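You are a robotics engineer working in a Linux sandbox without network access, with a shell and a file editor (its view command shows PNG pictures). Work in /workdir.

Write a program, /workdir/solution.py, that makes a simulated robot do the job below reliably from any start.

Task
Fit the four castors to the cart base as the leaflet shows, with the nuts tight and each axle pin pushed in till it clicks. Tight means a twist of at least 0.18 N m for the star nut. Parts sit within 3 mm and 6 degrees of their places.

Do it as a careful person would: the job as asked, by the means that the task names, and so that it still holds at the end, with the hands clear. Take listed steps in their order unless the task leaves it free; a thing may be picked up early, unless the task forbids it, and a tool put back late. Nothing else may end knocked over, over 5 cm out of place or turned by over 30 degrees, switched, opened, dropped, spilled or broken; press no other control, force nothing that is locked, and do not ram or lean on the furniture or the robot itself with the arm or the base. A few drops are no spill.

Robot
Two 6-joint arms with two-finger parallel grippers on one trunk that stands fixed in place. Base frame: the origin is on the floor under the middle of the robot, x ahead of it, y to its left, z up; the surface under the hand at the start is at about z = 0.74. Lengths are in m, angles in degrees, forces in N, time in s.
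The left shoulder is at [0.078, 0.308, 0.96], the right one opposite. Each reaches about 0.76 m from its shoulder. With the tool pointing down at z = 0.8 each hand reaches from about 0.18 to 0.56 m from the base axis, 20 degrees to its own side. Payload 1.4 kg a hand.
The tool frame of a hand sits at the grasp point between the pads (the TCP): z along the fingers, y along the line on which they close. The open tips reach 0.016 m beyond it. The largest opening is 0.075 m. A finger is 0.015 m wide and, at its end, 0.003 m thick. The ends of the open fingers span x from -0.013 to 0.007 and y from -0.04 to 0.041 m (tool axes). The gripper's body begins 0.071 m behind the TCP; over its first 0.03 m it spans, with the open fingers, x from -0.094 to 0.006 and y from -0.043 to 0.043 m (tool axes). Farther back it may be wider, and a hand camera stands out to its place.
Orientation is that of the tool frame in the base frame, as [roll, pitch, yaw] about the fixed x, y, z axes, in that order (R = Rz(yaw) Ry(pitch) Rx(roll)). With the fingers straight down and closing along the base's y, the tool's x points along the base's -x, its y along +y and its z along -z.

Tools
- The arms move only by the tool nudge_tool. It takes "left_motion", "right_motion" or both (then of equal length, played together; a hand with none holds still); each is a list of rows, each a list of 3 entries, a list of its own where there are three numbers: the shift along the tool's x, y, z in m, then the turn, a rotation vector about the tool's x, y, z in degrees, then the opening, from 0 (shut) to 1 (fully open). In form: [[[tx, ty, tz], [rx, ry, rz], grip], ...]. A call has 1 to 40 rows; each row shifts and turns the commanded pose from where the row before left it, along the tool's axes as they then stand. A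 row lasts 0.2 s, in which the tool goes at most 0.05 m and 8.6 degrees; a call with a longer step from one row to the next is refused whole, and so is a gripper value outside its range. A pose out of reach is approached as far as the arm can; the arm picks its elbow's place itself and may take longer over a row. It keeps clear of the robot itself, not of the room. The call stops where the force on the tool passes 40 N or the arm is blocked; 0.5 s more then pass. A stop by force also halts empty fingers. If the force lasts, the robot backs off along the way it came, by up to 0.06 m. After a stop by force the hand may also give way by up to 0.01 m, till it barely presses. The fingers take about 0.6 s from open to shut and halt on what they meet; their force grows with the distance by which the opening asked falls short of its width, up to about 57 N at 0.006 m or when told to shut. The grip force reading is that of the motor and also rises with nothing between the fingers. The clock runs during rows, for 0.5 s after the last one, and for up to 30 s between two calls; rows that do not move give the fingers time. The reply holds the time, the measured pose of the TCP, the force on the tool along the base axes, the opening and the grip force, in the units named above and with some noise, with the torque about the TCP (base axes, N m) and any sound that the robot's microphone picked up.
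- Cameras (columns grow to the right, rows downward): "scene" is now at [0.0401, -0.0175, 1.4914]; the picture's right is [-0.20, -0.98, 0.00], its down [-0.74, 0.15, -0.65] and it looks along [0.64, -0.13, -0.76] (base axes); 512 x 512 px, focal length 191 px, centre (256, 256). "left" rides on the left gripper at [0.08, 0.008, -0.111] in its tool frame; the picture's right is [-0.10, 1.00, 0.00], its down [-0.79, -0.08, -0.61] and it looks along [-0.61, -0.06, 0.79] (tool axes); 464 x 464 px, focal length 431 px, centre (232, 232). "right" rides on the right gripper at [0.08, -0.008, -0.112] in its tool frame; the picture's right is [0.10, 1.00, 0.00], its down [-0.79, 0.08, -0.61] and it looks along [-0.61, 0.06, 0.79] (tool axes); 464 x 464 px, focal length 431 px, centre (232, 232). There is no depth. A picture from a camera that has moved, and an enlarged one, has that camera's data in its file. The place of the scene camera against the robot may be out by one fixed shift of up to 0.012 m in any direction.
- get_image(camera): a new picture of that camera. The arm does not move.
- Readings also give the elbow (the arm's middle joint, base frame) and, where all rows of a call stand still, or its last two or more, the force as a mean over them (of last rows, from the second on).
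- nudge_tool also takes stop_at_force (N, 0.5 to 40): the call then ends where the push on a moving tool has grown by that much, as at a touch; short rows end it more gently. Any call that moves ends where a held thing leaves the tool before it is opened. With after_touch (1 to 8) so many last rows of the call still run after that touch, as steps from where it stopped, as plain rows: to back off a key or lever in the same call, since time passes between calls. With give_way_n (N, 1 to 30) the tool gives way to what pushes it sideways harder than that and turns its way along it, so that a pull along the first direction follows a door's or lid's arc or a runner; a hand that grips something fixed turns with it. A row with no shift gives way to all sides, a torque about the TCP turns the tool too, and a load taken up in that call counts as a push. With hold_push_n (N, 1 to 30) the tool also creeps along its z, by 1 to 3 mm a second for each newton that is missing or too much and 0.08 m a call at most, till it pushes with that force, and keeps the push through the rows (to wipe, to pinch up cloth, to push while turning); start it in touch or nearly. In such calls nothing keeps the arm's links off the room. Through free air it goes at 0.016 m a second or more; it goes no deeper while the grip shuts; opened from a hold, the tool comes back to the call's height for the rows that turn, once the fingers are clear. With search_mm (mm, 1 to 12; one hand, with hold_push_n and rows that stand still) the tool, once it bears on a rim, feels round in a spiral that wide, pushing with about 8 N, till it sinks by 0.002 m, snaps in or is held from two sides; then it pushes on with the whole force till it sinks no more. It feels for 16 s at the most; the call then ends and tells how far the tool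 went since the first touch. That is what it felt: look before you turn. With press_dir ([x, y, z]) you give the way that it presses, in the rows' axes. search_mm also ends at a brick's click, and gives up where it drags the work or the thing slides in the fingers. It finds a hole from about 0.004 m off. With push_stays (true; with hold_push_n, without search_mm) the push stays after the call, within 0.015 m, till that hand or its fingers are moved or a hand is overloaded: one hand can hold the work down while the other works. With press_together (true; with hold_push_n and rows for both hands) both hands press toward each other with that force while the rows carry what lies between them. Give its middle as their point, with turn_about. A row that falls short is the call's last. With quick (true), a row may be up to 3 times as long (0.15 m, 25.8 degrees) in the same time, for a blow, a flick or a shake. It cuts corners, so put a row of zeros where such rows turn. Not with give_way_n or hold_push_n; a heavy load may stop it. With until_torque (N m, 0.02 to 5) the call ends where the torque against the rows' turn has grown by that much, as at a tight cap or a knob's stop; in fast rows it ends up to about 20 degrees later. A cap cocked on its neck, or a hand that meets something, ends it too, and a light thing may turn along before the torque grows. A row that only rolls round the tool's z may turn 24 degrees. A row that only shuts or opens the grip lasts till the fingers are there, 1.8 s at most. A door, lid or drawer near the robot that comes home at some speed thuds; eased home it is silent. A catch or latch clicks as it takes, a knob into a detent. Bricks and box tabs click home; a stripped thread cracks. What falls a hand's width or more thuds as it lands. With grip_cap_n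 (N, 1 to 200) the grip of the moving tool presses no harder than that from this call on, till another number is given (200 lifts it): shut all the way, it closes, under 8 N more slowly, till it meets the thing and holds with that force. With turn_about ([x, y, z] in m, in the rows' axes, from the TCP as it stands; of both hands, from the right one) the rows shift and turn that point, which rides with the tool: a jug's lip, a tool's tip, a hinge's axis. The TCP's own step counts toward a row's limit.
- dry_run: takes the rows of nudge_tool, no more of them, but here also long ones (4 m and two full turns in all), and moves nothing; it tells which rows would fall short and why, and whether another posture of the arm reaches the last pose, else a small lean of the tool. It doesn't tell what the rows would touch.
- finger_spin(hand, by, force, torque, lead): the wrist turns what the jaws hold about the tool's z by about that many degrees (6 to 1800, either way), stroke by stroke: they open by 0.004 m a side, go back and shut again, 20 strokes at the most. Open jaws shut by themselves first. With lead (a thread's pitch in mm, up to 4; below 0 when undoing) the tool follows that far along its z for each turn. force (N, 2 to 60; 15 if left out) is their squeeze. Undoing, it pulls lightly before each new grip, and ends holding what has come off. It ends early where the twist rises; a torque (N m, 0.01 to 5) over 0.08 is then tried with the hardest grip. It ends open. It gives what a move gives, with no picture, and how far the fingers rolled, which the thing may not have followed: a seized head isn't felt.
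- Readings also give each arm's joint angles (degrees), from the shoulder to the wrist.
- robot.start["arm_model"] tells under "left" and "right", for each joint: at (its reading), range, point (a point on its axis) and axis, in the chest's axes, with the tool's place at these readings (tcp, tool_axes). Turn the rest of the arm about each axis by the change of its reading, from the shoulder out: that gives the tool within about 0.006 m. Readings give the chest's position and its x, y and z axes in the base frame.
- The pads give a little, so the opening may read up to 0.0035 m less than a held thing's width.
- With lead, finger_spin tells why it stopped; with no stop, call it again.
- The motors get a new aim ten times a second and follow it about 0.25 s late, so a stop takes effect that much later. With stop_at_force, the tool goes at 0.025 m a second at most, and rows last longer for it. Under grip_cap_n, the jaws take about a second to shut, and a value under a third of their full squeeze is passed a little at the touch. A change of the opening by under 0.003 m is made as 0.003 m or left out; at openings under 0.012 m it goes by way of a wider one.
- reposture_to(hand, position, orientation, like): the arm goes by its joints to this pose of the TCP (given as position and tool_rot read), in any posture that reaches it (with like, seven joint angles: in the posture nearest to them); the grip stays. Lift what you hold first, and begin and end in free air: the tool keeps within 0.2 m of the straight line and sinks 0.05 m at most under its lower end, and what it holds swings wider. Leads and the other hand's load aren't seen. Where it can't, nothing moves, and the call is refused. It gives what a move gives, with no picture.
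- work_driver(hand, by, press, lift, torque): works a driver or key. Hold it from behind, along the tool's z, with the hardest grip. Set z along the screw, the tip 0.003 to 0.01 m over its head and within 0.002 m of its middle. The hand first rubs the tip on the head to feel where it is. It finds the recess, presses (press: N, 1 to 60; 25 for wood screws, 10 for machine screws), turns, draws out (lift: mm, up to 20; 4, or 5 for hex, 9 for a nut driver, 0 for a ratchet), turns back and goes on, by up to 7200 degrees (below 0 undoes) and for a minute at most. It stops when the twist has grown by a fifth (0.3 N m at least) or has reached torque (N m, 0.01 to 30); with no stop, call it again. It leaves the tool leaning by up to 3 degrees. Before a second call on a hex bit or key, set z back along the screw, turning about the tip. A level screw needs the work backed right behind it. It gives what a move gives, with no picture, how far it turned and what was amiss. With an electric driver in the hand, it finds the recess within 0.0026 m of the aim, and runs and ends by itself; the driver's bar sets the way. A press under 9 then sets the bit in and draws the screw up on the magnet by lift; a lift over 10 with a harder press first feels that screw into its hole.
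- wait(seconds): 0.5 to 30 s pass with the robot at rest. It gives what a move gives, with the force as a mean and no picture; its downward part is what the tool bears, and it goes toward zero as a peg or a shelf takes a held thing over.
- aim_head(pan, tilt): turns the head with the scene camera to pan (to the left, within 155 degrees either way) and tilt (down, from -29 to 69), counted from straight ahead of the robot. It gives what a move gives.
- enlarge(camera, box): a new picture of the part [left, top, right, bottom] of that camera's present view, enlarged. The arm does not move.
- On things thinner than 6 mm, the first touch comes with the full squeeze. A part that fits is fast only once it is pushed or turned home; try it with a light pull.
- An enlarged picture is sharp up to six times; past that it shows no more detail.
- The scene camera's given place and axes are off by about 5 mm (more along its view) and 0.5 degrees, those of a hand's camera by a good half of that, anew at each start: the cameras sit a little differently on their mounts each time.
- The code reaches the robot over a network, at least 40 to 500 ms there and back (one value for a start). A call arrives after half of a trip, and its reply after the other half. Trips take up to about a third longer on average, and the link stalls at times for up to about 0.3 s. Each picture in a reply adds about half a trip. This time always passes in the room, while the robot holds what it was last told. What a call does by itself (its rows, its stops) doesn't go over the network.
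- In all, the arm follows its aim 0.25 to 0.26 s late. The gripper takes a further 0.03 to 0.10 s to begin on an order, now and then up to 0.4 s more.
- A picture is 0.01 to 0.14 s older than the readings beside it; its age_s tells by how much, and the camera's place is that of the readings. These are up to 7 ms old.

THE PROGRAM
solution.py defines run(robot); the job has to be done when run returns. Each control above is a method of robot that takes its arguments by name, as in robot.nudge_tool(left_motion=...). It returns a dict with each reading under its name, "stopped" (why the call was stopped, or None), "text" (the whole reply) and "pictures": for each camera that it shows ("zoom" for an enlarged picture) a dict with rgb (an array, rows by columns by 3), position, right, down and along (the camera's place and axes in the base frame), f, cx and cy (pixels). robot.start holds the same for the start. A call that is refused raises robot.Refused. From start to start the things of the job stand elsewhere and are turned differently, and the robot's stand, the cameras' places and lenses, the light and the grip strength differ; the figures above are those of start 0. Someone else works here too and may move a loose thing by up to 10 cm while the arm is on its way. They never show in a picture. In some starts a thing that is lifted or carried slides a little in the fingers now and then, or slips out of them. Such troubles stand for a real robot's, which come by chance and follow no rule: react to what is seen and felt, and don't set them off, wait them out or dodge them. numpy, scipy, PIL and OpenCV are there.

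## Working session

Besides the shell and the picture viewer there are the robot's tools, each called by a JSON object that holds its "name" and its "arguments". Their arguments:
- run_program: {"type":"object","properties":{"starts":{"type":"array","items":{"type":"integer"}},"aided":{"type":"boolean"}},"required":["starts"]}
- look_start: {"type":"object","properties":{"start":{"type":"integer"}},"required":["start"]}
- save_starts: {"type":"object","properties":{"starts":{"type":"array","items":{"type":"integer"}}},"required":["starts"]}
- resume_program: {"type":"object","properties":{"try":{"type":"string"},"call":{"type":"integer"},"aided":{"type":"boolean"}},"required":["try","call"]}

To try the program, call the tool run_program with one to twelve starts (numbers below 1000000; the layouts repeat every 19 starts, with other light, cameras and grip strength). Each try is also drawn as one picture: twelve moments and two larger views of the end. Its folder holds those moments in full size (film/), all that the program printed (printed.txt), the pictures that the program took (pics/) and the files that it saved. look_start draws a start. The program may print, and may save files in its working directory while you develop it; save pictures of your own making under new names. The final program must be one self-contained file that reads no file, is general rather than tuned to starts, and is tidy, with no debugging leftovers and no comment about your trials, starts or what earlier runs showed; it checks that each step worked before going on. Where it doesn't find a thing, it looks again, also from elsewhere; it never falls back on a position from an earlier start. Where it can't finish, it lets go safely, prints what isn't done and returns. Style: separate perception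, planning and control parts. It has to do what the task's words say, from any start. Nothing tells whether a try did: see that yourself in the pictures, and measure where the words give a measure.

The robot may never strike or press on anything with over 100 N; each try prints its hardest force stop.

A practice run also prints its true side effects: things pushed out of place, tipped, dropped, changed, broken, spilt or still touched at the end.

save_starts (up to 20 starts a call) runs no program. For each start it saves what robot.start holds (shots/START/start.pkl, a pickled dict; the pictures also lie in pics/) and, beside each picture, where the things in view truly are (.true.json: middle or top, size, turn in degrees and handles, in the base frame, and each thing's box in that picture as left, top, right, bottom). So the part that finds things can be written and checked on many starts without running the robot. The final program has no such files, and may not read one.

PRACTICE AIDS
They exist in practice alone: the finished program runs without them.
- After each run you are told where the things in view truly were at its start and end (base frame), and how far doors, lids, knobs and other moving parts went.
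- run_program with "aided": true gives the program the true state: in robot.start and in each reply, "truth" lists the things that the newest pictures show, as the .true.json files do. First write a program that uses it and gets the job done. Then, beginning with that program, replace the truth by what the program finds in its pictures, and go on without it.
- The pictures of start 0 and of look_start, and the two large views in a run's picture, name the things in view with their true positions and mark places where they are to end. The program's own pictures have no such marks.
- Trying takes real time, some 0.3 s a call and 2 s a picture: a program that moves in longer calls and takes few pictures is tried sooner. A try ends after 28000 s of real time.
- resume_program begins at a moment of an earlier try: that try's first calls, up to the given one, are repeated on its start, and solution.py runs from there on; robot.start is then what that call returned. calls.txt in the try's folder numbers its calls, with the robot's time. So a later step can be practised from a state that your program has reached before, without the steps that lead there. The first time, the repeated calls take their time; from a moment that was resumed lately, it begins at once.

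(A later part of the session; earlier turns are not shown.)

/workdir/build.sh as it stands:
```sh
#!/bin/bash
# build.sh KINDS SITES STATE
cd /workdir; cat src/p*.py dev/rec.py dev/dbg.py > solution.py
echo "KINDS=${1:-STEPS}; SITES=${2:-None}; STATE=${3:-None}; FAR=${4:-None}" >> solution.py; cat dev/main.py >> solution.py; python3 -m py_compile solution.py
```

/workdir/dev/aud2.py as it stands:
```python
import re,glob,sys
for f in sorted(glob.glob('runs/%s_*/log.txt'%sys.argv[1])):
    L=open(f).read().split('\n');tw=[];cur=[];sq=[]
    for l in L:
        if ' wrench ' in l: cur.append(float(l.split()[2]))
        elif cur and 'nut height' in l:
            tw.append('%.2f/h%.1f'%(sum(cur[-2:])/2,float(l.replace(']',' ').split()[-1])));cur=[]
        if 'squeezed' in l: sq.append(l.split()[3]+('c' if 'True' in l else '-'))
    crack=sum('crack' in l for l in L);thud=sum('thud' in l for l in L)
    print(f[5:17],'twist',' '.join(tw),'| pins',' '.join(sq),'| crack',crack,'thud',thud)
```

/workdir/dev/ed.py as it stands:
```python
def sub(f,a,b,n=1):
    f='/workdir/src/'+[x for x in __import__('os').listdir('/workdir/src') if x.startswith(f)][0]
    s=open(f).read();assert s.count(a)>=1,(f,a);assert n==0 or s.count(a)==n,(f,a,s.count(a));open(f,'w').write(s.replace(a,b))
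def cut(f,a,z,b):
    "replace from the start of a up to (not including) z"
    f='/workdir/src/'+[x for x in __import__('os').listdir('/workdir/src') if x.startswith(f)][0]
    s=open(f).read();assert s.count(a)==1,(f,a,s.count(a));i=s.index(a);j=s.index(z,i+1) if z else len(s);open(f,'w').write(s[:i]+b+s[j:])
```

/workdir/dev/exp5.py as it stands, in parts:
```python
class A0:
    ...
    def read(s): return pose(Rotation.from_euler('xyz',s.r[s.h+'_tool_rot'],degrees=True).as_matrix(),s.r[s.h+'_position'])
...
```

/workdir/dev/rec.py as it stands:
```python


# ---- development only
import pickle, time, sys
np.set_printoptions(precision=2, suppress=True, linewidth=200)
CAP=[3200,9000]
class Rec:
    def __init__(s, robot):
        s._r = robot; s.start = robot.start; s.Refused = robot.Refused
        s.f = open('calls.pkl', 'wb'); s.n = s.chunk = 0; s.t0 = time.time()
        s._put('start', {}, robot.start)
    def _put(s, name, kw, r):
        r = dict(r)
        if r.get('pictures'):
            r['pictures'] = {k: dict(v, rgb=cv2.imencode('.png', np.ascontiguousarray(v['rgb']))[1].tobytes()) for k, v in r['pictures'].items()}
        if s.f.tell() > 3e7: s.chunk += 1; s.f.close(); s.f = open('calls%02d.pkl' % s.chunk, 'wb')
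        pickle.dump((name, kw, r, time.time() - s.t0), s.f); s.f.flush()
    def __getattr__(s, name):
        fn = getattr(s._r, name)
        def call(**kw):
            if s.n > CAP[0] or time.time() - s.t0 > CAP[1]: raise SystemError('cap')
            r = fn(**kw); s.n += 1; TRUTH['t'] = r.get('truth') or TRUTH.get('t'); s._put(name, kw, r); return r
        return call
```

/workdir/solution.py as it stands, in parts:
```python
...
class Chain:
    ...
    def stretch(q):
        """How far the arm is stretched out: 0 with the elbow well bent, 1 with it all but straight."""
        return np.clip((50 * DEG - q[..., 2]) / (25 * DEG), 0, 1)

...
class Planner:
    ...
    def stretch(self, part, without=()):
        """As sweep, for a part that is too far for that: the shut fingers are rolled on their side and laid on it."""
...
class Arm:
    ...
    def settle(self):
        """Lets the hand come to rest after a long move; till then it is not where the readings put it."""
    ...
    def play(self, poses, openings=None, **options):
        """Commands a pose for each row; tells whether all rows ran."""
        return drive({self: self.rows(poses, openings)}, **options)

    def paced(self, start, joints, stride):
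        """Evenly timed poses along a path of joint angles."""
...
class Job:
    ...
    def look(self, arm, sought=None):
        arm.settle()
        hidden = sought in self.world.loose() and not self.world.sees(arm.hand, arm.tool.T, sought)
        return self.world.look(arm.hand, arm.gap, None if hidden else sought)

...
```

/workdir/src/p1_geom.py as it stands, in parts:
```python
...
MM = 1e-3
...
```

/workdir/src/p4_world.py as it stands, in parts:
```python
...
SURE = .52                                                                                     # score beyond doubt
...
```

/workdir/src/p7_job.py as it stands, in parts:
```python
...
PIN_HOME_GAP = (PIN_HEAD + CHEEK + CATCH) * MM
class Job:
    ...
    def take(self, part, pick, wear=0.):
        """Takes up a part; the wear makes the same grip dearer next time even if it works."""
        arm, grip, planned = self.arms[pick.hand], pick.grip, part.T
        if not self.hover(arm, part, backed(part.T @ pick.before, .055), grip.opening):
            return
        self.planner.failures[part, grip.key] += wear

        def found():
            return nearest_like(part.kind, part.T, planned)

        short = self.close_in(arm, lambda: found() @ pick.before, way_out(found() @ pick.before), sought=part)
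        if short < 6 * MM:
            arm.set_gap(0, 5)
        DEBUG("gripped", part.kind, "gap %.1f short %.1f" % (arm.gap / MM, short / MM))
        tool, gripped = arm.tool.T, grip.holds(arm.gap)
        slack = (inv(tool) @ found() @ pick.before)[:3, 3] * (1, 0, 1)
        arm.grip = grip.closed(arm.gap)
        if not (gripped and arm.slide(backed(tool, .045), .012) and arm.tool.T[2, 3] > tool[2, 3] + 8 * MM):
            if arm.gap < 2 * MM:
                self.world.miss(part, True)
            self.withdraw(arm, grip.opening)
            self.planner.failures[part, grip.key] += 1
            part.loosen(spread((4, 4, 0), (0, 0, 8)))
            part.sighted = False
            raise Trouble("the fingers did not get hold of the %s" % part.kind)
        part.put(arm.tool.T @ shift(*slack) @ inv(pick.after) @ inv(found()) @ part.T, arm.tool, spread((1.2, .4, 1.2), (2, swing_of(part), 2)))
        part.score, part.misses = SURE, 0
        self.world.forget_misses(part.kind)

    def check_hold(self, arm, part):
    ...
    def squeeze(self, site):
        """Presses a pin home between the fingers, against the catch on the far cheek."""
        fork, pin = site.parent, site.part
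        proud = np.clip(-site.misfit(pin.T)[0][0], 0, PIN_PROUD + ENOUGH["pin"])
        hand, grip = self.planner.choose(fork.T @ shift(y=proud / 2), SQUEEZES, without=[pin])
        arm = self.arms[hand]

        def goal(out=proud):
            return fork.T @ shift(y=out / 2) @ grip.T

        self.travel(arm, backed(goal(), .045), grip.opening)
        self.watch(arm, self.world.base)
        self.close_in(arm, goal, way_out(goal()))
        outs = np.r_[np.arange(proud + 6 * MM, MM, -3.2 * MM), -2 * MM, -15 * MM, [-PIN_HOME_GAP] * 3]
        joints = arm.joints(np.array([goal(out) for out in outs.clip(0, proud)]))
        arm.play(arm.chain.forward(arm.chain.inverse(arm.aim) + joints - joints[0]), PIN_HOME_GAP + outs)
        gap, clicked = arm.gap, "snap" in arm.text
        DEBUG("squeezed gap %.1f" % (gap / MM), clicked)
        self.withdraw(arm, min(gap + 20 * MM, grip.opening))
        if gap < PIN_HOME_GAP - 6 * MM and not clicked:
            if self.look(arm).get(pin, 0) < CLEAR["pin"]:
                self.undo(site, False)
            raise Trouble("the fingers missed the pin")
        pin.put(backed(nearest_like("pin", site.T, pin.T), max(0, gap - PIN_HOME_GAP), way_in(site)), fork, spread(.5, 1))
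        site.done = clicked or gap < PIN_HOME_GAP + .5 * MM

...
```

```bash
cd /workdir; python3 - <<'E'
exec(open('/workdir/dev/ed.py').read())
sub('p7','''        self.planner.failures[part, grip.key] += wear
''','''        self.planner.failures[part, grip.key] += wear + 1
''')
sub('p7','''            self.planner.failures[part, grip.key] += 1
            part.loosen''','''            part.loosen''')
sub('p7','''        part.score, part.misses = SURE, 0
''','''        part.score, part.misses = SURE, 0
        self.planner.failures[part, grip.key] -= 1
''')
sub('p7','gap < PIN_HOME_GAP + .5 * MM','gap < PIN_HOME_GAP + .9 * MM')
E
sed -i 's/^CAP=.*/CAP=[5000,12000]/' dev/rec.py; cat dev/smoke.py | head -30; sed -n 1,75p src/p6_arm.py | sed -n 20,60p; grep -n "def nudge" -A10 src/p6_arm.py
```

```text
"""smoke.py RUN: the whole job from the first checkpoint on an ideal robot with no pictures"""
exec(open('/workdir/dev/off.py').read());exec(open('/workdir/dev/rep.py').read())
run_=sys.argv[1];job=state(run_,ckpts(run_)[0]);W=job.world
class Ideal:
    class Refused(Exception): pass
    def __init__(s): s.n=0;s.T={h:a.aim for h,a in job.arms.items()};s.gap={h:a.gap for h,a in job.arms.items()};s.turns=0;s.rows=0
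    def reply(s,stopped=None,text=''):
        s.n+=1;r=dict(stopped=stopped,text=text)
        for h in HANDS: r.update({h+'_position':s.T[h][:3,3],h+'_tool_rot':Rotation.from_matrix(s.T[h][:3,:3]).as_euler('xyz',degrees=True),h+'_finger_gap':s.gap[h],h+'_wrist_torque':[0,0,.5],h+'_joint angles':[0]*7})
        return r
    def reposture_to(s,hand,position,orientation,like): return s.reply()
    def nudge_tool(s,**k):
        for h in HANDS:
            rows=k.get(h+'_motion',[]);s.rows+=len(rows);assert len(rows)<=40
            for t,r,g in rows:
                assert np.linalg.norm(t)<=.05 and np.linalg.norm(r)<=8.6 and 0<=g<=1,(t,r,g)
                s.T[h]=s.T[h]@pose(exp_rot(np.array(r)*DEG),t);s.gap[h]=max(g*.075,WIDTH[0] if g<.7 or WIDTH[0]>.05 else 0)
        if 'until_torque' in k:
            s.turns+=1
            if s.turns%4==0: return s.reply('torque')
        return s.reply(text='snap')
WIDTH=[0]
R=Ideal();W.robot=R
for a in job.arms.values(): a.robot=R;a.astray=True;a.posture=[0]*7
LOG[:]=[open('/tmp/smoke.txt','w'),R]
def look(s,hand,gap,sought=None):
    R.n+=1
    if sought: sought.sighted=True
    if sought in s.fitted('nut') and R.turns%4==0 and R.turns>look.t: look.t=R.turns;sought.put(next(x for x in s.sites if x.part is sought).T,s.base,0)
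    return {t:.8 for t in s.standing()+[s.held(hand)] if t}

class Arm:
    """Moves a tool to true poses, making up for the joints' offsets and friction."""
    FULL_GAP = .075
    STRIDE, TWIST = .035, 7.5 * DEG                    # the most that one row moves
    BEND = 2 * DEG                                     # the same for a joint of an arm that is stretched out
    CROOK = 16 * DEG                                   # with a straighter elbow the arm is unsteady
    STIFFNESS = np.array([80, 80, 80, 14, 10, 10])     # of the joints, in N m a radian

    def __init__(self, robot, hand, tool):
        self.robot, self.hand, self.tool, self.chain = robot, hand, tool, tool.chain
        self.note(robot.start)
        self.aim, self.opening = self.read, min(self.gap, self.FULL_GAP)
        self.grip, self.parked, self.astray, self.shaken = None, False, False, False

    def note(self, reply):
        self.read, self.gap = read_pose(reply, self.hand), reply[self.hand + "_finger_gap"]
        self.twist, self.text = reply[self.hand + "_wrist_torque"][2], reply["text"]
        self.tool.q, self.posture = self.chain.inverse(self.read), list(reply[self.hand + "_joint angles"])

    def resume(self):
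        """After a stop it is not known what the joints are told; in free air, this tells them anew."""
        aim = self.chain.forward(self.joints(self.tool.T))
        angles = Rotation.from_matrix(aim[:3, :3]).as_euler("xyz", degrees=True)
        with suppress(self.robot.Refused):
            self.note(self.robot.reposture_to(hand=self.hand, position=aim[:3, 3].tolist(), orientation=angles.tolist(), like=self.posture))
            self.aim, self.astray = aim, False
            DEBUG("resumed", (self.chain.inverse(aim) - self.tool.q) / DEG)

    def settle(self):
        """Lets the hand come to rest after a long move; till then it is not where the readings put it."""
        for _ in range(4 * self.shaken):
            before = self.tool.q
            self.note(self.robot.wait(seconds=.5))
            DEBUG("  settle %.2f" % (np.abs(self.tool.q - before).max() / DEG))
            if np.abs(self.tool.q - before).max() < .3 * DEG:
                break
        self.shaken = False

    def joints(self, T):
        """The readings at which the tool is truly at T, or as near as the joints allow."""
103:    def nudge(self, change):
104-        """Changes the commanded joint angles by a little."""
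105-        aim = self.chain.inverse(self.aim)
106-        goal = self.chain.inverse(self.chain.forward(aim + change), self.CROOK - 2 * DEG)
107-        ran = self.play(self.paced(aim, goal, .008))
108-        if ran and self.chain.stretch(goal) > .9:
109-            self.shaken = True
110-            self.settle()
111-        return ran
112-
113-    def short_of(self, goal, direction):
```

```bash
cd /workdir; python3 - <<'E'
exec(open('/workdir/dev/ed.py').read())
sub('p6','''        ran = self.play(self.paced(aim, goal, .008))
        if ran and self.chain.stretch(goal) > .9:
            self.shaken = True
            self.settle()
''','''        ran = self.play(self.paced(aim, goal, .008))
        if ran and self.chain.stretch(goal) > .9:
            self.settle()
''')
sub('p6','''        """Lets the hand come to rest after a long move; till then it is not where the readings put it."""
        for _ in range(4 * self.shaken):
''','''        """Lets the hand come to rest; while it sways it is not where the readings put it."""
        for _ in range(4):
''')
sub('p7','''        arm.settle()
''','''        if arm.shaken:
            arm.settle()
''')
E
sed -i 's/^    def reposture_to(s,hand/    def wait(s,seconds): return s.reply()\n    def reposture_to(s,hand/; s/a.astray=True;a.posture/a.astray=True;a.shaken=False;a.posture/' dev/smoke.py; time python3 dev/smoke.py 027_start130 | tail -5; ./final.sh /tmp/clean.py; ./build.sh; tail -50 solution.py | grep KINDS=; rm -rf src034; cp -r src src034; df -h /workdir | tail -1
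```

```text
027_start130 pad:++++ fork:++++ nut:++++ wheel:++++ pin:++++ 57 goes 1296 calls 3543 rows 13 s
2458 lines; longest 144
KINDS=STEPS; SITES=None; STATE=None; FAR=None
/dev/vda        252G   12G   70G  15% /
real	0m13.731s
user	0m12.753s
sys	0m1.060s
```

{"name": "run_program", "arguments": {"starts": [146,147,148,149,150,151,152,153,154,155,156,157]}}

```text
start 146: the program ran to its end; ended at 3293 s after 2124 calls; force stops 0; side effects: none; picture: runs/034_start146/film.png
truly, at the start (base frame, m): cart base middle [0.545, -0.03, 0.773], turned -90.0 degrees; bumper pad middle [0.396, 0.358, 0.753], turned -100.0 degrees; castor fork middle [0.392, 0.21, 0.771], turned -90.0 degrees; castor wheel middle [0.392, -0.251, 0.776], turned -90.0 degrees; bumper pad middle [0.474, 0.348, 0.753], turned -90.0 degrees; castor fork middle [0.474, 0.21, 0.771], turned -90.0 degrees; castor wheel middle [0.474, -0.251, 0.776], turned -90.0 degrees; bumper pad middle [0.556, 0.348, 0.753], turned -90.0 degrees; castor fork middle [0.556, 0.21, 0.771], turned -90.0 degrees; castor wheel middle [0.556, -0.251, 0.776], turned -90.0 degrees; bumper pad middle [0.673, 0.37, 0.753], turned -44.0 degrees; castor fork middle [0.638, 0.21, 0.771], turned -90.0 degrees; castor wheel middle [0.638, -0.251, 0.776], turned -90.0 degrees; star nut middle [0.404, -0.456, 0.757], turned 11.0 degrees; axle pin middle [0.397, -0.335, 0.763], turned -90.0 degrees; star nut middle [0.331, -0.458, 0.752], turned -43.0 degrees
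truly, at the end (base frame, m): cart base middle [0.412, -0.029, 0.773], turned -91.0 degrees; bumper pad middle [0.489, -0.127, 0.779], turned -91.0 degrees; castor fork middle [0.489, -0.133, 0.805], turned 89.0 degrees; castor wheel middle [0.487, -0.158, 0.817], turned -91.0 degrees; bumper pad middle [0.492, 0.067, 0.779], turned 89.0 degrees; castor fork middle [0.491, 0.072, 0.805], turned -91.0 degrees; castor wheel middle [0.492, 0.097, 0.817], turned -91.0 degrees; bumper pad middle [0.333, -0.125, 0.779], turned 89.0 degrees; castor fork middle [0.332, -0.129, 0.805], turned 89.0 degrees; castor wheel middle [0.33, -0.154, 0.817], turned -91.0 degrees; bumper pad middle [0.336, 0.069, 0.779], turned 89.0 degrees; castor fork middle [0.335, 0.075, 0.805], turned -91.0 degrees; castor wheel middle [0.336, 0.1, 0.817], turned -91.0 degrees; star nut middle [0.491, 0.037, 0.795], turned 57.0 degrees; star nut middle [0.489, -0.097, 0.795], turned 120.0 degrees; star nut middle [0.333, -0.095, 0.795], turned 97.0 degrees
pad:++++ fork:++++ nut:++++ wheel:++++ pin:++++ effort 71 2124 calls 8774 s

start 147: the program ran to its end; ended at 2860 s after 1894 calls; force stops 0; side effects: none; picture: runs/034_start147/film.png
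truly, at the start (base frame, m): cart base middle [0.545, -0.03, 0.773], turned -90.0 degrees; bumper pad middle [0.392, 0.348, 0.753], turned -90.0 degrees; castor fork middle [0.392, 0.21, 0.771], turned -90.0 degrees; castor wheel middle [0.392, -0.251, 0.776], turned -90.0 degrees; bumper pad middle [0.474, 0.348, 0.753], turned -90.0 degrees; castor fork middle [0.474, 0.21, 0.771], turned -90.0 degrees; castor wheel middle [0.474, -0.251, 0.776], turned -90.0 degrees; bumper pad middle [0.556, 0.348, 0.753], turned -90.0 degrees; castor fork middle [0.556, 0.21, 0.771], turned -90.0 degrees; castor wheel middle [0.556, -0.251, 0.776], turned -90.0 degrees; bumper pad middle [0.655, 0.318, 0.753], turned 21.0 degrees; castor fork middle [0.638, 0.21, 0.771], turned -90.0 degrees; castor wheel middle [0.638, -0.251, 0.776], turned -90.0 degrees; star nut middle [0.411, -0.504, 0.748], turned -16.0 degrees; star nut middle [0.537, -0.483, 0.751], turned -66.0 degrees; axle pin middle [0.479, -0.335, 0.763], turned -90.0 degrees
truly, at the end (base frame, m): cart base middle [0.431, -0.016, 0.773], turned -90.0 degrees; bumper pad middle [0.509, -0.113, 0.779], turned -90.0 degrees; castor fork middle [0.51, -0.118, 0.805], turned 90.0 degrees; castor wheel middle [0.51, -0.143, 0.817], turned -90.0 degrees; bumper pad middle [0.508, 0.081, 0.779], turned 90.0 degrees; castor fork middle [0.508, 0.087, 0.805], turned -90.0 degrees; castor wheel middle [0.509, 0.112, 0.817], turned -90.0 degrees; bumper pad middle [0.354, -0.114, 0.779], turned 90.0 degrees; castor fork middle [0.354, -0.119, 0.805], turned 91.0 degrees; castor wheel middle [0.354, -0.144, 0.817], turned -89.0 degrees; bumper pad middle [0.353, 0.081, 0.779], turned -90.0 degrees; castor fork middle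 [0.353, 0.085, 0.805], turned -88.0 degrees; castor wheel middle [0.353, 0.11, 0.817], turned -89.0 degrees; star nut middle [0.51, -0.082, 0.795], turned 29.0 degrees; star nut middle [0.354, -0.083, 0.795], turned 23.0 degrees; star nut middle [0.509, 0.052, 0.795], turned -11.0 degrees
pad:++++ fork:++++ nut:++++ wheel:++++ pin:++++ effort 70 1894 calls 7689 s

start 148: the program ran to its end; ended at 2530 s after 1909 calls; force stops 0; side effects: none; picture: runs/034_start148/film.png
truly, at the start (base frame, m): cart base middle [0.545, -0.03, 0.773], turned -90.0 degrees; bumper pad middle [0.36, 0.363, 0.753], turned 172.0 degrees; castor fork middle [0.392, 0.21, 0.771], turned -90.0 degrees; castor wheel middle [0.392, -0.251, 0.776], turned -90.0 degrees; bumper pad middle [0.474, 0.348, 0.753], turned -90.0 degrees; castor fork middle [0.474, 0.21, 0.771], turned -90.0 degrees; castor wheel middle [0.474, -0.251, 0.776], turned -90.0 degrees; bumper pad middle [0.556, 0.348, 0.753], turned -90.0 degrees; castor fork middle [0.556, 0.21, 0.771], turned -90.0 degrees; castor wheel middle [0.556, -0.251, 0.776], turned -90.0 degrees; bumper pad middle [0.638, 0.348, 0.753], turned -90.0 degrees; castor fork middle [0.638, 0.21, 0.771], turned -90.0 degrees; castor wheel middle [0.638, -0.251, 0.776], turned -90.0 degrees; star nut middle [0.4, -0.376, 0.757], turned -62.0 degrees; axle pin middle [0.397, -0.335, 0.763], turned -90.0 degrees; star nut middle [0.484, -0.376, 0.757], turned -143.0 degrees
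truly, at the end (base frame, m): cart base middle [0.423, -0.017, 0.773], turned -90.0 degrees; bumper pad middle [0.5, -0.114, 0.779], turned 90.0 degrees; castor fork middle [0.502, -0.119, 0.805], turned 90.0 degrees; castor wheel middle [0.501, -0.144, 0.817], turned -90.0 degrees; bumper pad middle [0.501, 0.081, 0.779], turned 90.0 degrees; castor fork middle [0.499, 0.086, 0.805], turned -90.0 degrees; castor wheel middle [0.5, 0.111, 0.817], turned -90.0 degrees; bumper pad middle [0.345, -0.114, 0.779], turned 90.0 degrees; castor fork middle [0.344, -0.119, 0.805], turned 90.0 degrees; castor wheel middle [0.344, -0.144, 0.817], turned -90.0 degrees; bumper pad middle [0.344, 0.08, 0.779], turned 90.0 degrees; castor fork middle [0.344, 0.084, 0.805], turned -89.0 degrees; castor wheel middle [0.344, 0.109, 0.817], turned -89.0 degrees; star nut middle [0.501, -0.084, 0.795], turned 136.0 degrees; star nut middle [0.345, -0.085, 0.795], turned -103.0 degrees; star nut middle [0.5, 0.05, 0.795], turned -162.0 degrees
pad:++++ fork:++++ nut:++++ wheel:++++ pin:++++ effort 73 1909 calls 7441 s

start 149: the program ran to its end; ended at 2761 s after 1744 calls; force stops 0; side effects: none; picture: runs/034_start149/film.png
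truly, at the start (base frame, m): cart base middle [0.545, 0.02, 0.773], turned -90.0 degrees; bumper pad middle [0.392, 0.398, 0.753], turned -90.0 degrees; castor fork middle [0.392, 0.26, 0.771], turned -90.0 degrees; castor wheel middle [0.392, -0.201, 0.776], turned -90.0 degrees; bumper pad middle [0.474, 0.398, 0.753], turned -90.0 degrees; castor fork middle [0.474, 0.26, 0.771], turned -90.0 degrees; castor wheel middle [0.474, -0.201, 0.776], turned -90.0 degrees; bumper pad middle [0.556, 0.398, 0.753], turned -90.0 degrees; castor fork middle [0.556, 0.26, 0.771], turned -90.0 degrees; castor wheel middle [0.556, -0.201, 0.776], turned -90.0 degrees; castor fork middle [0.638, 0.26, 0.771], turned -90.0 degrees; castor wheel middle [0.638, -0.201, 0.776], turned -90.0 degrees; star nut middle [0.41, -0.323, 0.757], turned 147.0 degrees; axle pin middle [0.397, -0.285, 0.763], turned -90.0 degrees; star nut middle [0.347, -0.454, 0.748], turned -106.0 degrees; axle pin middle [0.479, -0.285, 0.763], turned -90.0 degrees
truly, at the end (base frame, m): cart base middle [0.416, 0.019, 0.773], turned -89.0 degrees; bumper pad middle [0.497, -0.076, 0.779], turned 91.0 degrees; castor fork middle [0.497, -0.081, 0.805], turned 91.0 degrees; castor wheel middle [0.497, -0.106, 0.817], turned -89.0 degrees; bumper pad middle [0.492, 0.119, 0.779], turned 91.0 degrees; castor fork middle [0.491, 0.124, 0.805], turned -89.0 degrees; castor wheel middle [0.491, 0.149, 0.817], turned -89.0 degrees; bumper pad middle [0.34, -0.079, 0.779], turned 92.0 degrees; castor fork middle [0.341, -0.084, 0.805], turned 92.0 degrees; castor wheel middle [0.341, -0.109, 0.817], turned -88.0 degrees; bumper pad middle [0.336, 0.114, 0.779], turned 91.0 degrees; castor fork middle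 [0.336, 0.12, 0.805], turned -89.0 degrees; castor wheel middle [0.336, 0.145, 0.817], turned -89.0 degrees; star nut middle [0.493, 0.088, 0.795], turned -156.0 degrees; star nut middle [0.496, -0.046, 0.795], turned 57.0 degrees; star nut middle [0.337, 0.085, 0.795], turned 47.0 degrees
pad:++++ fork:++++ nut:++++ wheel:++++ pin:++++ effort 75 1744 calls 7342 s

start 150: the program ran to its end; ended at 3571 s after 2076 calls; force stops 1, the hardest at 86 N; side effects: none; picture: runs/034_start150/film.png
truly, at the start (base frame, m): cart base middle [0.545, -0.03, 0.773], turned -90.0 degrees; bumper pad middle [0.353, 0.356, 0.753], turned -70.0 degrees; castor fork middle [0.392, 0.21, 0.771], turned -90.0 degrees; castor wheel middle [0.392, -0.251, 0.776], turned -90.0 degrees; bumper pad middle [0.474, 0.348, 0.753], turned -90.0 degrees; castor fork middle [0.474, 0.21, 0.771], turned -90.0 degrees; castor wheel middle [0.474, -0.251, 0.776], turned -90.0 degrees; bumper pad middle [0.556, 0.348, 0.753], turned -90.0 degrees; castor fork middle [0.556, 0.21, 0.771], turned -90.0 degrees; castor wheel middle [0.556, -0.251, 0.776], turned -90.0 degrees; castor fork middle [0.638, 0.21, 0.771], turned -90.0 degrees; castor wheel middle [0.638, -0.251, 0.776], turned -90.0 degrees; star nut middle [0.357, -0.454, 0.757], turned -171.0 degrees; axle pin middle [0.397, -0.335, 0.763], turned -90.0 degrees; star nut middle [0.344, -0.296, 0.757], turned -117.0 degrees; axle pin middle [0.479, -0.335, 0.763], turned -90.0 degrees
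truly, at the end (base frame, m): cart base middle [0.433, -0.005, 0.773], turned -90.0 degrees; bumper pad middle [0.51, -0.103, 0.779], turned 90.0 degrees; castor fork middle [0.512, -0.107, 0.805], turned 90.0 degrees; castor wheel middle [0.511, -0.132, 0.817], turned -90.0 degrees; bumper pad middle [0.513, 0.091, 0.779], turned 90.0 degrees; castor fork middle [0.511, 0.098, 0.805], turned -90.0 degrees; castor wheel middle [0.512, 0.123, 0.817], turned -90.0 degrees; bumper pad middle [0.356, -0.101, 0.779], turned 90.0 degrees; castor fork middle [0.355, -0.106, 0.805], turned 91.0 degrees; castor wheel middle [0.355, -0.131, 0.817], turned -89.0 degrees; bumper pad middle [0.356, 0.092, 0.779], turned -90.0 degrees; castor fork middle [0.355, 0.097, 0.805], turned -90.0 degrees; castor wheel middle [0.356, 0.122, 0.817], turned -91.0 degrees; star nut middle [0.512, 0.062, 0.795], turned -126.0 degrees; star nut middle [0.511, -0.072, 0.795], turned -142.0 degrees; star nut middle [0.356, 0.063, 0.795], turned 137.0 degrees
pad:++++ fork:++++ nut:++++ wheel:++++ pin:++++ effort 84 2076 calls 9250 s

start 151: the program ran to its end; ended at 3527 s after 2234 calls; force stops 0; side effects: none; picture: runs/034_start151/film.png
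truly, at the start (base frame, m): cart base middle [0.544, 0.019, 0.773], turned -90.0 degrees; bumper pad middle [0.359, 0.408, 0.753], turned 172.0 degrees; castor fork middle [0.391, 0.259, 0.771], turned -90.0 degrees; castor wheel middle [0.392, -0.202, 0.776], turned -90.0 degrees; bumper pad middle [0.472, 0.397, 0.753], turned -90.0 degrees; castor fork middle [0.473, 0.259, 0.771], turned -90.0 degrees; castor wheel middle [0.474, -0.202, 0.776], turned -90.0 degrees; bumper pad middle [0.554, 0.397, 0.753], turned -90.0 degrees; castor fork middle [0.555, 0.259, 0.771], turned -90.0 degrees; castor wheel middle [0.556, -0.201, 0.776], turned -90.0 degrees; castor fork middle [0.637, 0.259, 0.771], turned -90.0 degrees; castor wheel middle [0.638, -0.201, 0.776], turned -90.0 degrees; star nut middle [0.51, -0.404, 0.757], turned -6.0 degrees; axle pin middle [0.397, -0.286, 0.763], turned -90.0 degrees; star nut middle [0.331, -0.317, 0.751], turned 130.0 degrees; axle pin middle [0.479, -0.286, 0.763], turned -90.0 degrees
truly, at the end (base frame, m): cart base middle [0.439, -0.002, 0.773], turned -89.0 degrees; bumper pad middle [0.52, -0.097, 0.779], turned 92.0 degrees; castor fork middle [0.52, -0.102, 0.805], turned 91.0 degrees; castor wheel middle [0.52, -0.127, 0.817], turned -89.0 degrees; bumper pad middle [0.515, 0.096, 0.779], turned 91.0 degrees; castor fork middle [0.514, 0.101, 0.805], turned -89.0 degrees; castor wheel middle [0.515, 0.126, 0.817], turned -89.0 degrees; bumper pad middle [0.363, -0.101, 0.779], turned 91.0 degrees; castor fork middle [0.364, -0.106, 0.805], turned 91.0 degrees; castor wheel middle [0.364, -0.131, 0.817], turned -89.0 degrees; bumper pad middle [0.359, 0.093, 0.779], turned -88.0 degrees; castor fork middle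 [0.358, 0.098, 0.805], turned -89.0 degrees; castor wheel middle [0.359, 0.123, 0.817], turned -89.0 degrees; star nut middle [0.516, 0.067, 0.795], turned 26.0 degrees; star nut middle [0.36, 0.063, 0.795], turned 73.0 degrees; star nut middle [0.519, -0.067, 0.795], turned 179.0 degrees
pad:++++ fork:++++ nut:++++ wheel:++++ pin:++++ effort 74 2234 calls 9603 s

start 152: the program ran to its end; ended at 3175 s after 2101 calls; force stops 0; side effects: none; picture: runs/034_start152/film.png
truly, at the start (base frame, m): cart base middle [0.545, -0.08, 0.773], turned -90.0 degrees; bumper pad middle [0.37, 0.287, 0.753], turned 104.0 degrees; castor fork middle [0.392, 0.16, 0.771], turned -90.0 degrees; castor wheel middle [0.392, -0.301, 0.776], turned -90.0 degrees; bumper pad middle [0.474, 0.298, 0.753], turned -90.0 degrees; castor fork middle [0.474, 0.16, 0.771], turned -90.0 degrees; castor wheel middle [0.474, -0.301, 0.776], turned -90.0 degrees; bumper pad middle [0.556, 0.298, 0.753], turned -90.0 degrees; castor fork middle [0.556, 0.16, 0.771], turned -90.0 degrees; castor wheel middle [0.556, -0.301, 0.776], turned -90.0 degrees; castor fork middle [0.638, 0.16, 0.771], turned -90.0 degrees; castor wheel middle [0.638, -0.301, 0.776], turned -90.0 degrees; axle pin middle [0.397, -0.385, 0.763], turned -90.0 degrees; axle pin middle [0.479, -0.385, 0.763], turned -90.0 degrees; star nut middle [0.557, -0.548, 0.748], turned 150.0 degrees; star nut middle [0.701, -0.327, 0.751], turned 108.0 degrees
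truly, at the end (base frame, m): cart base middle [0.427, -0.104, 0.773], turned -90.0 degrees; bumper pad middle [0.504, -0.202, 0.779], turned 90.0 degrees; castor fork middle [0.504, -0.207, 0.805], turned 89.0 degrees; castor wheel middle [0.503, -0.232, 0.817], turned -91.0 degrees; bumper pad middle [0.505, -0.008, 0.779], turned 89.0 degrees; castor fork middle [0.505, -0.003, 0.805], turned -91.0 degrees; castor wheel middle [0.506, 0.022, 0.817], turned -91.0 degrees; bumper pad middle [0.347, -0.201, 0.779], turned 89.0 degrees; castor fork middle [0.347, -0.205, 0.805], turned 90.0 degrees; castor wheel middle [0.346, -0.23, 0.817], turned -90.0 degrees; bumper pad middle [0.35, -0.006, 0.779], turned 90.0 degrees; castor fork middle [0.349, -0.001, 0.805], turned -90.0 degrees; castor wheel middle [0.35, 0.024, 0.817], turned -91.0 degrees; star nut middle [0.504, -0.172, 0.795], turned -60.0 degrees; axle pin middle [0.511, -0.232, 0.818], turned 89.0 degrees; star nut middle [0.505, -0.038, 0.795], turned 52.0 degrees
pad:++++ fork:++++ nut:++++ wheel:++++ pin:++++ effort 93 2101 calls 8195 s

start 153: the program ran to its end; ended at 2695 s after 1804 calls; force stops 0; side effects: none; picture: runs/034_start153/film.png
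truly, at the start (base frame, m): cart base middle [0.554, -0.107, 0.773], turned -90.0 degrees; bumper pad middle [0.374, 0.283, 0.753], turned 80.0 degrees; castor fork middle [0.392, 0.16, 0.771], turned -90.0 degrees; castor wheel middle [0.392, -0.301, 0.776], turned -90.0 degrees; bumper pad middle [0.474, 0.298, 0.753], turned -90.0 degrees; castor fork middle [0.474, 0.16, 0.771], turned -90.0 degrees; castor wheel middle [0.474, -0.301, 0.776], turned -90.0 degrees; bumper pad middle [0.556, 0.298, 0.753], turned -90.0 degrees; castor fork middle [0.556, 0.16, 0.771], turned -90.0 degrees; castor wheel middle [0.556, -0.301, 0.776], turned -90.0 degrees; bumper pad middle [0.638, 0.298, 0.753], turned -90.0 degrees; castor fork middle [0.638, 0.16, 0.771], turned -90.0 degrees; castor wheel middle [0.638, -0.301, 0.776], turned -90.0 degrees; star nut middle [0.375, -0.432, 0.757], turned -42.0 degrees; axle pin middle [0.397, -0.385, 0.763], turned -90.0 degrees; star nut middle [0.518, -0.456, 0.757], turned -34.0 degrees
truly, at the end (base frame, m): cart base middle [0.424, -0.103, 0.773], turned -89.0 degrees; bumper pad middle [0.503, -0.199, 0.779], turned 91.0 degrees; castor fork middle [0.505, -0.204, 0.805], turned 91.0 degrees; castor wheel middle [0.505, -0.229, 0.817], turned -89.0 degrees; bumper pad middle [0.5, -0.005, 0.779], turned -89.0 degrees; castor fork middle [0.5, 0.0, 0.805], turned -89.0 degrees; castor wheel middle [0.5, 0.025, 0.817], turned -89.0 degrees; bumper pad middle [0.348, -0.202, 0.779], turned -89.0 degrees; castor fork middle [0.349, -0.206, 0.805], turned 91.0 degrees; castor wheel middle [0.348, -0.231, 0.817], turned -89.0 degrees; bumper pad middle [0.344, -0.008, 0.779], turned -89.0 degrees; castor fork middle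 [0.344, -0.002, 0.805], turned -89.0 degrees; castor wheel middle [0.344, 0.023, 0.817], turned 91.0 degrees; star nut middle [0.504, -0.168, 0.795], turned 160.0 degrees; star nut middle [0.348, -0.171, 0.795], turned 142.0 degrees; star nut middle [0.501, -0.034, 0.795], turned 91.0 degrees
pad:++++ fork:++++ nut:++++ wheel:++++ pin:++++ effort 73 1804 calls 7429 s

start 154: the program ran to its end; ended at 3461 s after 2357 calls; force stops 0; side effects: none; picture: runs/034_start154/film.png
truly, at the start (base frame, m): cart base middle [0.554, 0.081, 0.773], turned 85.0 degrees; bumper pad middle [0.392, 0.448, 0.753], turned -90.0 degrees; castor fork middle [0.392, 0.31, 0.771], turned -90.0 degrees; castor wheel middle [0.392, -0.151, 0.776], turned -90.0 degrees; bumper pad middle [0.474, 0.448, 0.753], turned -90.0 degrees; castor fork middle [0.474, 0.31, 0.771], turned -90.0 degrees; castor wheel middle [0.474, -0.151, 0.776], turned -90.0 degrees; bumper pad middle [0.556, 0.448, 0.753], turned -90.0 degrees; castor fork middle [0.556, 0.31, 0.771], turned -90.0 degrees; castor wheel middle [0.556, -0.151, 0.776], turned -90.0 degrees; bumper pad middle [0.656, 0.413, 0.753], turned 172.0 degrees; castor fork middle [0.638, 0.31, 0.771], turned -90.0 degrees; castor wheel middle [0.638, -0.151, 0.776], turned -90.0 degrees; star nut middle [0.434, -0.364, 0.757], turned 140.0 degrees; axle pin middle [0.397, -0.235, 0.763], turned -90.0 degrees; star nut middle [0.52, -0.401, 0.748], turned 77.0 degrees
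truly, at the end (base frame, m): cart base middle [0.413, 0.078, 0.773], turned 90.0 degrees; bumper pad middle [0.49, -0.02, 0.779], turned 90.0 degrees; castor fork middle [0.491, -0.025, 0.805], turned 91.0 degrees; castor wheel middle [0.49, -0.05, 0.817], turned -89.0 degrees; bumper pad middle [0.491, 0.175, 0.779], turned -90.0 degrees; castor fork middle [0.491, 0.181, 0.805], turned -91.0 degrees; castor wheel middle [0.492, 0.205, 0.817], turned -91.0 degrees; bumper pad middle [0.335, -0.018, 0.779], turned 90.0 degrees; castor fork middle [0.335, -0.024, 0.805], turned 89.0 degrees; castor wheel middle [0.334, -0.049, 0.817], turned -91.0 degrees; bumper pad middle [0.336, 0.175, 0.779], turned 90.0 degrees; castor fork middle [0.335, 0.18, 0.805], turned -90.0 degrees; castor wheel middle [0.336, 0.205, 0.817], turned 91.0 degrees; star nut middle [0.491, 0.145, 0.795], turned 120.0 degrees; star nut middle [0.335, 0.012, 0.795], turned 0.0 degrees; star nut middle [0.491, 0.011, 0.795], turned 109.0 degrees
pad:++++ fork:++++ nut:++++ wheel:++++ pin:++++ effort 109 2357 calls 8695 s

start 155: the program ran to its end; ended at 3260 s after 2178 calls; force stops 0; side effects: none; picture: runs/034_start155/film.png
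truly, at the start (base frame, m): cart base middle [0.543, -0.077, 0.773], turned -89.0 degrees; bumper pad middle [0.385, 0.299, 0.753], turned -89.0 degrees; castor fork middle [0.387, 0.161, 0.771], turned -89.0 degrees; castor wheel middle [0.394, -0.3, 0.776], turned -89.0 degrees; bumper pad middle [0.467, 0.3, 0.753], turned -89.0 degrees; castor fork middle [0.469, 0.162, 0.771], turned -89.0 degrees; castor wheel middle [0.476, -0.298, 0.776], turned -89.0 degrees; bumper pad middle [0.549, 0.301, 0.753], turned -89.0 degrees; castor fork middle [0.551, 0.163, 0.771], turned -89.0 degrees; castor wheel middle [0.558, -0.297, 0.776], turned -89.0 degrees; bumper pad middle [0.63, 0.303, 0.753], turned -89.0 degrees; castor fork middle [0.633, 0.165, 0.771], turned -89.0 degrees; castor wheel middle [0.64, -0.296, 0.776], turned -89.0 degrees; star nut middle [0.556, -0.459, 0.757], turned 126.0 degrees; axle pin middle [0.4, -0.384, 0.763], turned -89.0 degrees; star nut middle [0.348, -0.307, 0.757], turned -46.0 degrees
truly, at the end (base frame, m): cart base middle [0.42, -0.101, 0.773], turned -90.0 degrees; bumper pad middle [0.498, -0.197, 0.779], turned 90.0 degrees; castor fork middle [0.499, -0.203, 0.805], turned 90.0 degrees; castor wheel middle [0.498, -0.228, 0.817], turned -90.0 degrees; bumper pad middle [0.499, -0.004, 0.779], turned 90.0 degrees; castor fork middle [0.498, 0.001, 0.805], turned -90.0 degrees; castor wheel middle [0.499, 0.026, 0.817], turned -90.0 degrees; bumper pad middle [0.343, -0.197, 0.779], turned 90.0 degrees; castor fork middle [0.342, -0.203, 0.805], turned 90.0 degrees; castor wheel middle [0.341, -0.228, 0.817], turned -90.0 degrees; bumper pad middle [0.343, -0.004, 0.779], turned 90.0 degrees; castor fork middle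 [0.342, 0.001, 0.805], turned -90.0 degrees; castor wheel middle [0.343, 0.026, 0.817], turned -90.0 degrees; star nut middle [0.342, -0.168, 0.795], turned 39.0 degrees; axle pin middle [0.506, -0.228, 0.818], turned 90.0 degrees; star nut middle [0.498, -0.168, 0.795], turned -58.0 degrees
pad:++++ fork:++++ nut:++++ wheel:++++ pin:++++ effort 82 2178 calls 8983 s

start 156: the program ran to its end; ended at 2694 s after 1982 calls; force stops 0; side effects: none; picture: runs/034_start156/film.png
truly, at the start (base frame, m): cart base middle [0.545, -0.03, 0.773], turned -90.0 degrees; bumper pad middle [0.369, 0.346, 0.753], turned -150.0 degrees; castor fork middle [0.392, 0.21, 0.771], turned -90.0 degrees; castor wheel middle [0.392, -0.251, 0.776], turned -90.0 degrees; bumper pad middle [0.474, 0.348, 0.753], turned -90.0 degrees; castor fork middle [0.474, 0.21, 0.771], turned -90.0 degrees; castor wheel middle [0.474, -0.251, 0.776], turned -90.0 degrees; bumper pad middle [0.556, 0.348, 0.753], turned -90.0 degrees; castor fork middle [0.556, 0.21, 0.771], turned -90.0 degrees; castor wheel middle [0.556, -0.251, 0.776], turned -90.0 degrees; castor fork middle [0.638, 0.21, 0.771], turned -90.0 degrees; castor wheel middle [0.638, -0.251, 0.776], turned -90.0 degrees; star nut middle [0.349, -0.508, 0.748], turned 155.0 degrees; axle pin middle [0.397, -0.335, 0.763], turned -90.0 degrees; star nut middle [0.365, -0.44, 0.757], turned 155.0 degrees; axle pin middle [0.479, -0.335, 0.763], turned -90.0 degrees
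truly, at the end (base frame, m): cart base middle [0.427, -0.021, 0.773], turned -93.0 degrees; bumper pad middle [0.5, -0.121, 0.779], turned -93.0 degrees; castor fork middle [0.5, -0.126, 0.805], turned 87.0 degrees; castor wheel middle [0.499, -0.151, 0.817], turned -93.0 degrees; bumper pad middle [0.508, 0.072, 0.779], turned 87.0 degrees; castor fork middle [0.509, 0.078, 0.805], turned -93.0 degrees; castor wheel middle [0.511, 0.103, 0.817], turned -93.0 degrees; bumper pad middle [0.344, -0.113, 0.779], turned 88.0 degrees; castor fork middle [0.344, -0.118, 0.805], turned 87.0 degrees; castor wheel middle [0.342, -0.143, 0.817], turned -93.0 degrees; bumper pad middle [0.353, 0.08, 0.779], turned -93.0 degrees; castor fork middle [0.353, 0.085, 0.805], turned -93.0 degrees; castor wheel middle [0.355, 0.11, 0.817], turned -93.0 degrees; star nut middle [0.501, -0.091, 0.795], turned 159.0 degrees; star nut middle [0.508, 0.043, 0.795], turned -164.0 degrees; star nut middle [0.346, -0.084, 0.795], turned 167.0 degrees
pad:++++ fork:++++ nut:++++ wheel:++++ pin:++++ effort 82 1982 calls 7160 s

start 157: the program ran to its end; ended at 3313 s after 1763 calls; force stops 0; side effects: none; picture: runs/034_start157/film.png
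truly, at the start (base frame, m): cart base middle [0.545, -0.03, 0.773], turned -90.0 degrees; bumper pad middle [0.368, 0.331, 0.753], turned -9.0 degrees; castor fork middle [0.392, 0.21, 0.771], turned -90.0 degrees; castor wheel middle [0.392, -0.251, 0.776], turned -90.0 degrees; bumper pad middle [0.474, 0.348, 0.753], turned -90.0 degrees; castor fork middle [0.474, 0.21, 0.771], turned -90.0 degrees; castor wheel middle [0.474, -0.251, 0.776], turned -90.0 degrees; bumper pad middle [0.556, 0.348, 0.753], turned -90.0 degrees; castor fork middle [0.556, 0.21, 0.771], turned -90.0 degrees; castor wheel middle [0.556, -0.251, 0.776], turned -90.0 degrees; castor fork middle [0.638, 0.21, 0.771], turned -90.0 degrees; castor wheel middle [0.638, -0.251, 0.776], turned -90.0 degrees; star nut middle [0.429, -0.451, 0.757], turned -33.0 degrees; axle pin middle [0.397, -0.335, 0.763], turned -90.0 degrees; star nut middle [0.431, -0.51, 0.748], turned -137.0 degrees; star nut middle [0.519, -0.375, 0.757], turned 13.0 degrees
truly, at the end (base frame, m): cart base middle [0.407, -0.036, 0.773], turned -92.0 degrees; bumper pad middle [0.481, -0.136, 0.779], turned -92.0 degrees; castor fork middle [0.482, -0.141, 0.805], turned 88.0 degrees; castor wheel middle [0.481, -0.166, 0.817], turned -92.0 degrees; bumper pad middle [0.487, 0.059, 0.779], turned -92.0 degrees; castor fork middle [0.488, 0.064, 0.805], turned -92.0 degrees; castor wheel middle [0.489, 0.089, 0.817], turned -91.0 degrees; bumper pad middle [0.325, -0.129, 0.779], turned 88.0 degrees; castor fork middle [0.325, -0.134, 0.805], turned 88.0 degrees; castor wheel middle [0.323, -0.159, 0.817], turned -92.0 degrees; bumper pad middle [0.332, 0.065, 0.779], turned -92.0 degrees; castor fork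 middle [0.332, 0.07, 0.805], turned -91.0 degrees; castor wheel middle [0.333, 0.094, 0.817], turned -91.0 degrees; star nut middle [0.483, -0.105, 0.795], turned -17.0 degrees; star nut middle [0.487, 0.029, 0.795], turned -93.0 degrees; star nut middle [0.327, -0.1, 0.795], turned -7.0 degrees
pad:++++ fork:++++ nut:++++ wheel:++++ pin:++++ effort 78 1763 calls 8563 s
```

```bash
cd /workdir; python3 dev/aud2.py 034 | cut -c1-260; grep -n "passed its limit" runs/034_start150/log.txt | cut -c1-400; cat runs/034_start*/log.txt | grep TROUBLE | sed 's/^\[[0-9]*\] //' | sort | uniq -c | sort -rn
```

```text
034_start146 twist 0.48/h0.6 0.42/h1.0 0.46/h0.6 0.46/h0.9 | pins 45.4c 45.4c 45.4c 45.1c | crack 0 thud 0
034_start147 twist 0.44/h1.3 0.43/h1.6 0.58/h-0.4 0.43/h0.8 0.42/h0.6 | pins 45.2c 45.2c 45.2c 45.4c | crack 0 thud 0
034_start148 twist 0.42/h-0.6 0.43/h0.6 0.43/h0.5 0.45/h0.9 | pins 45.2c 45.2c 45.2c 45.2c | crack 0 thud 0
034_start149 twist 0.45/h0.7 0.43/h0.5 0.45/h0.3 0.46/h0.5 | pins 45.1c 44.7c 45.1c 45.1c | crack 0 thud 0
034_start150 twist 0.45/h1.2 0.44/h-0.9 0.42/h0.5 0.44/h1.3 | pins 45.2c 45.2c 45.2c 44.9c | crack 0 thud 0
034_start151 twist 0.43/h-0.4 0.45/h0.5 0.43/h0.7 0.45/h0.2 | pins 45.1c 45.1c 45.1c 45.1c | crack 0 thud 0
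034_start152 twist 0.42/h0.6 0.52/h0.5 0.44/h0.7 0.42/h0.7 | pins 45.2c 45.2c 45.2c 45.2c | crack 0 thud 0
034_start153 twist 0.43/h0.5 0.42/h0.6 0.45/h0.5 0.44/h1.1 | pins 44.9c 45.2c 45.2c 45.2c | crack 0 thud 0
034_start154 twist 0.45/h0.6 0.43/h-0.0 0.44/h0.6 0.44/h0.7 | pins 45.2c 45.2c 45.2c 45.2c | crack 0 thud 0
034_start155 twist 0.43/h0.6 0.44/h0.7 0.43/h0.6 0.43/h0.9 | pins 44.9c 45.1c 45.3c 45.3c | crack 0 thud 0
034_start156 twist 0.43/h0.6 0.43/h1.2 0.45/h0.5 0.42/h0.2 | pins 45.2c 45.2c 45.2c 45.2c | crack 0 thud 0
034_start157 twist 0.47/h1.5 0.56/h0.9 0.45/h0.5 0.48/h0.5 0.45/h0.2 | pins 44.6c 45.2c 45.2c 45.2c | crack 0 thud 0
230:[252] HEARD stopped in row 1 (right hand): the force on the tool passed its limit at 86 N (the readings are from after the stop); the commanded pose is now the measured one ['stopped in row 1 (right hand): the force on the tool passed its limit at 86 N (the readings are from after the stop); the commanded pose is now the measured one']
      5 TROUBLE the hand was stopped as it came near
      5 TROUBLE the fork slipped out
      5 TROUBLE the fingers did not get hold of the nut
      4 TROUBLE the hand was stopped on its way
      3 TROUBLE the pad had to be checked
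      3 TROUBLE the hand was stopped as it rose
      3 TROUBLE the fingers did not get hold of the wheel
      3 TROUBLE the fingers did not get hold of the fork
      3 TROUBLE the base is no longer where it was
      2 TROUBLE the fingers did not get hold of the pad
      2 TROUBLE no pad can be got at
      1 TROUBLE things look different from near by
      1 TROUBLE the wheel is no longer where it was
      1 TROUBLE the pad slipped out
      1 TROUBLE the nut is no longer where it was
      1 TROUBLE the fingers did not get hold of the pin
```

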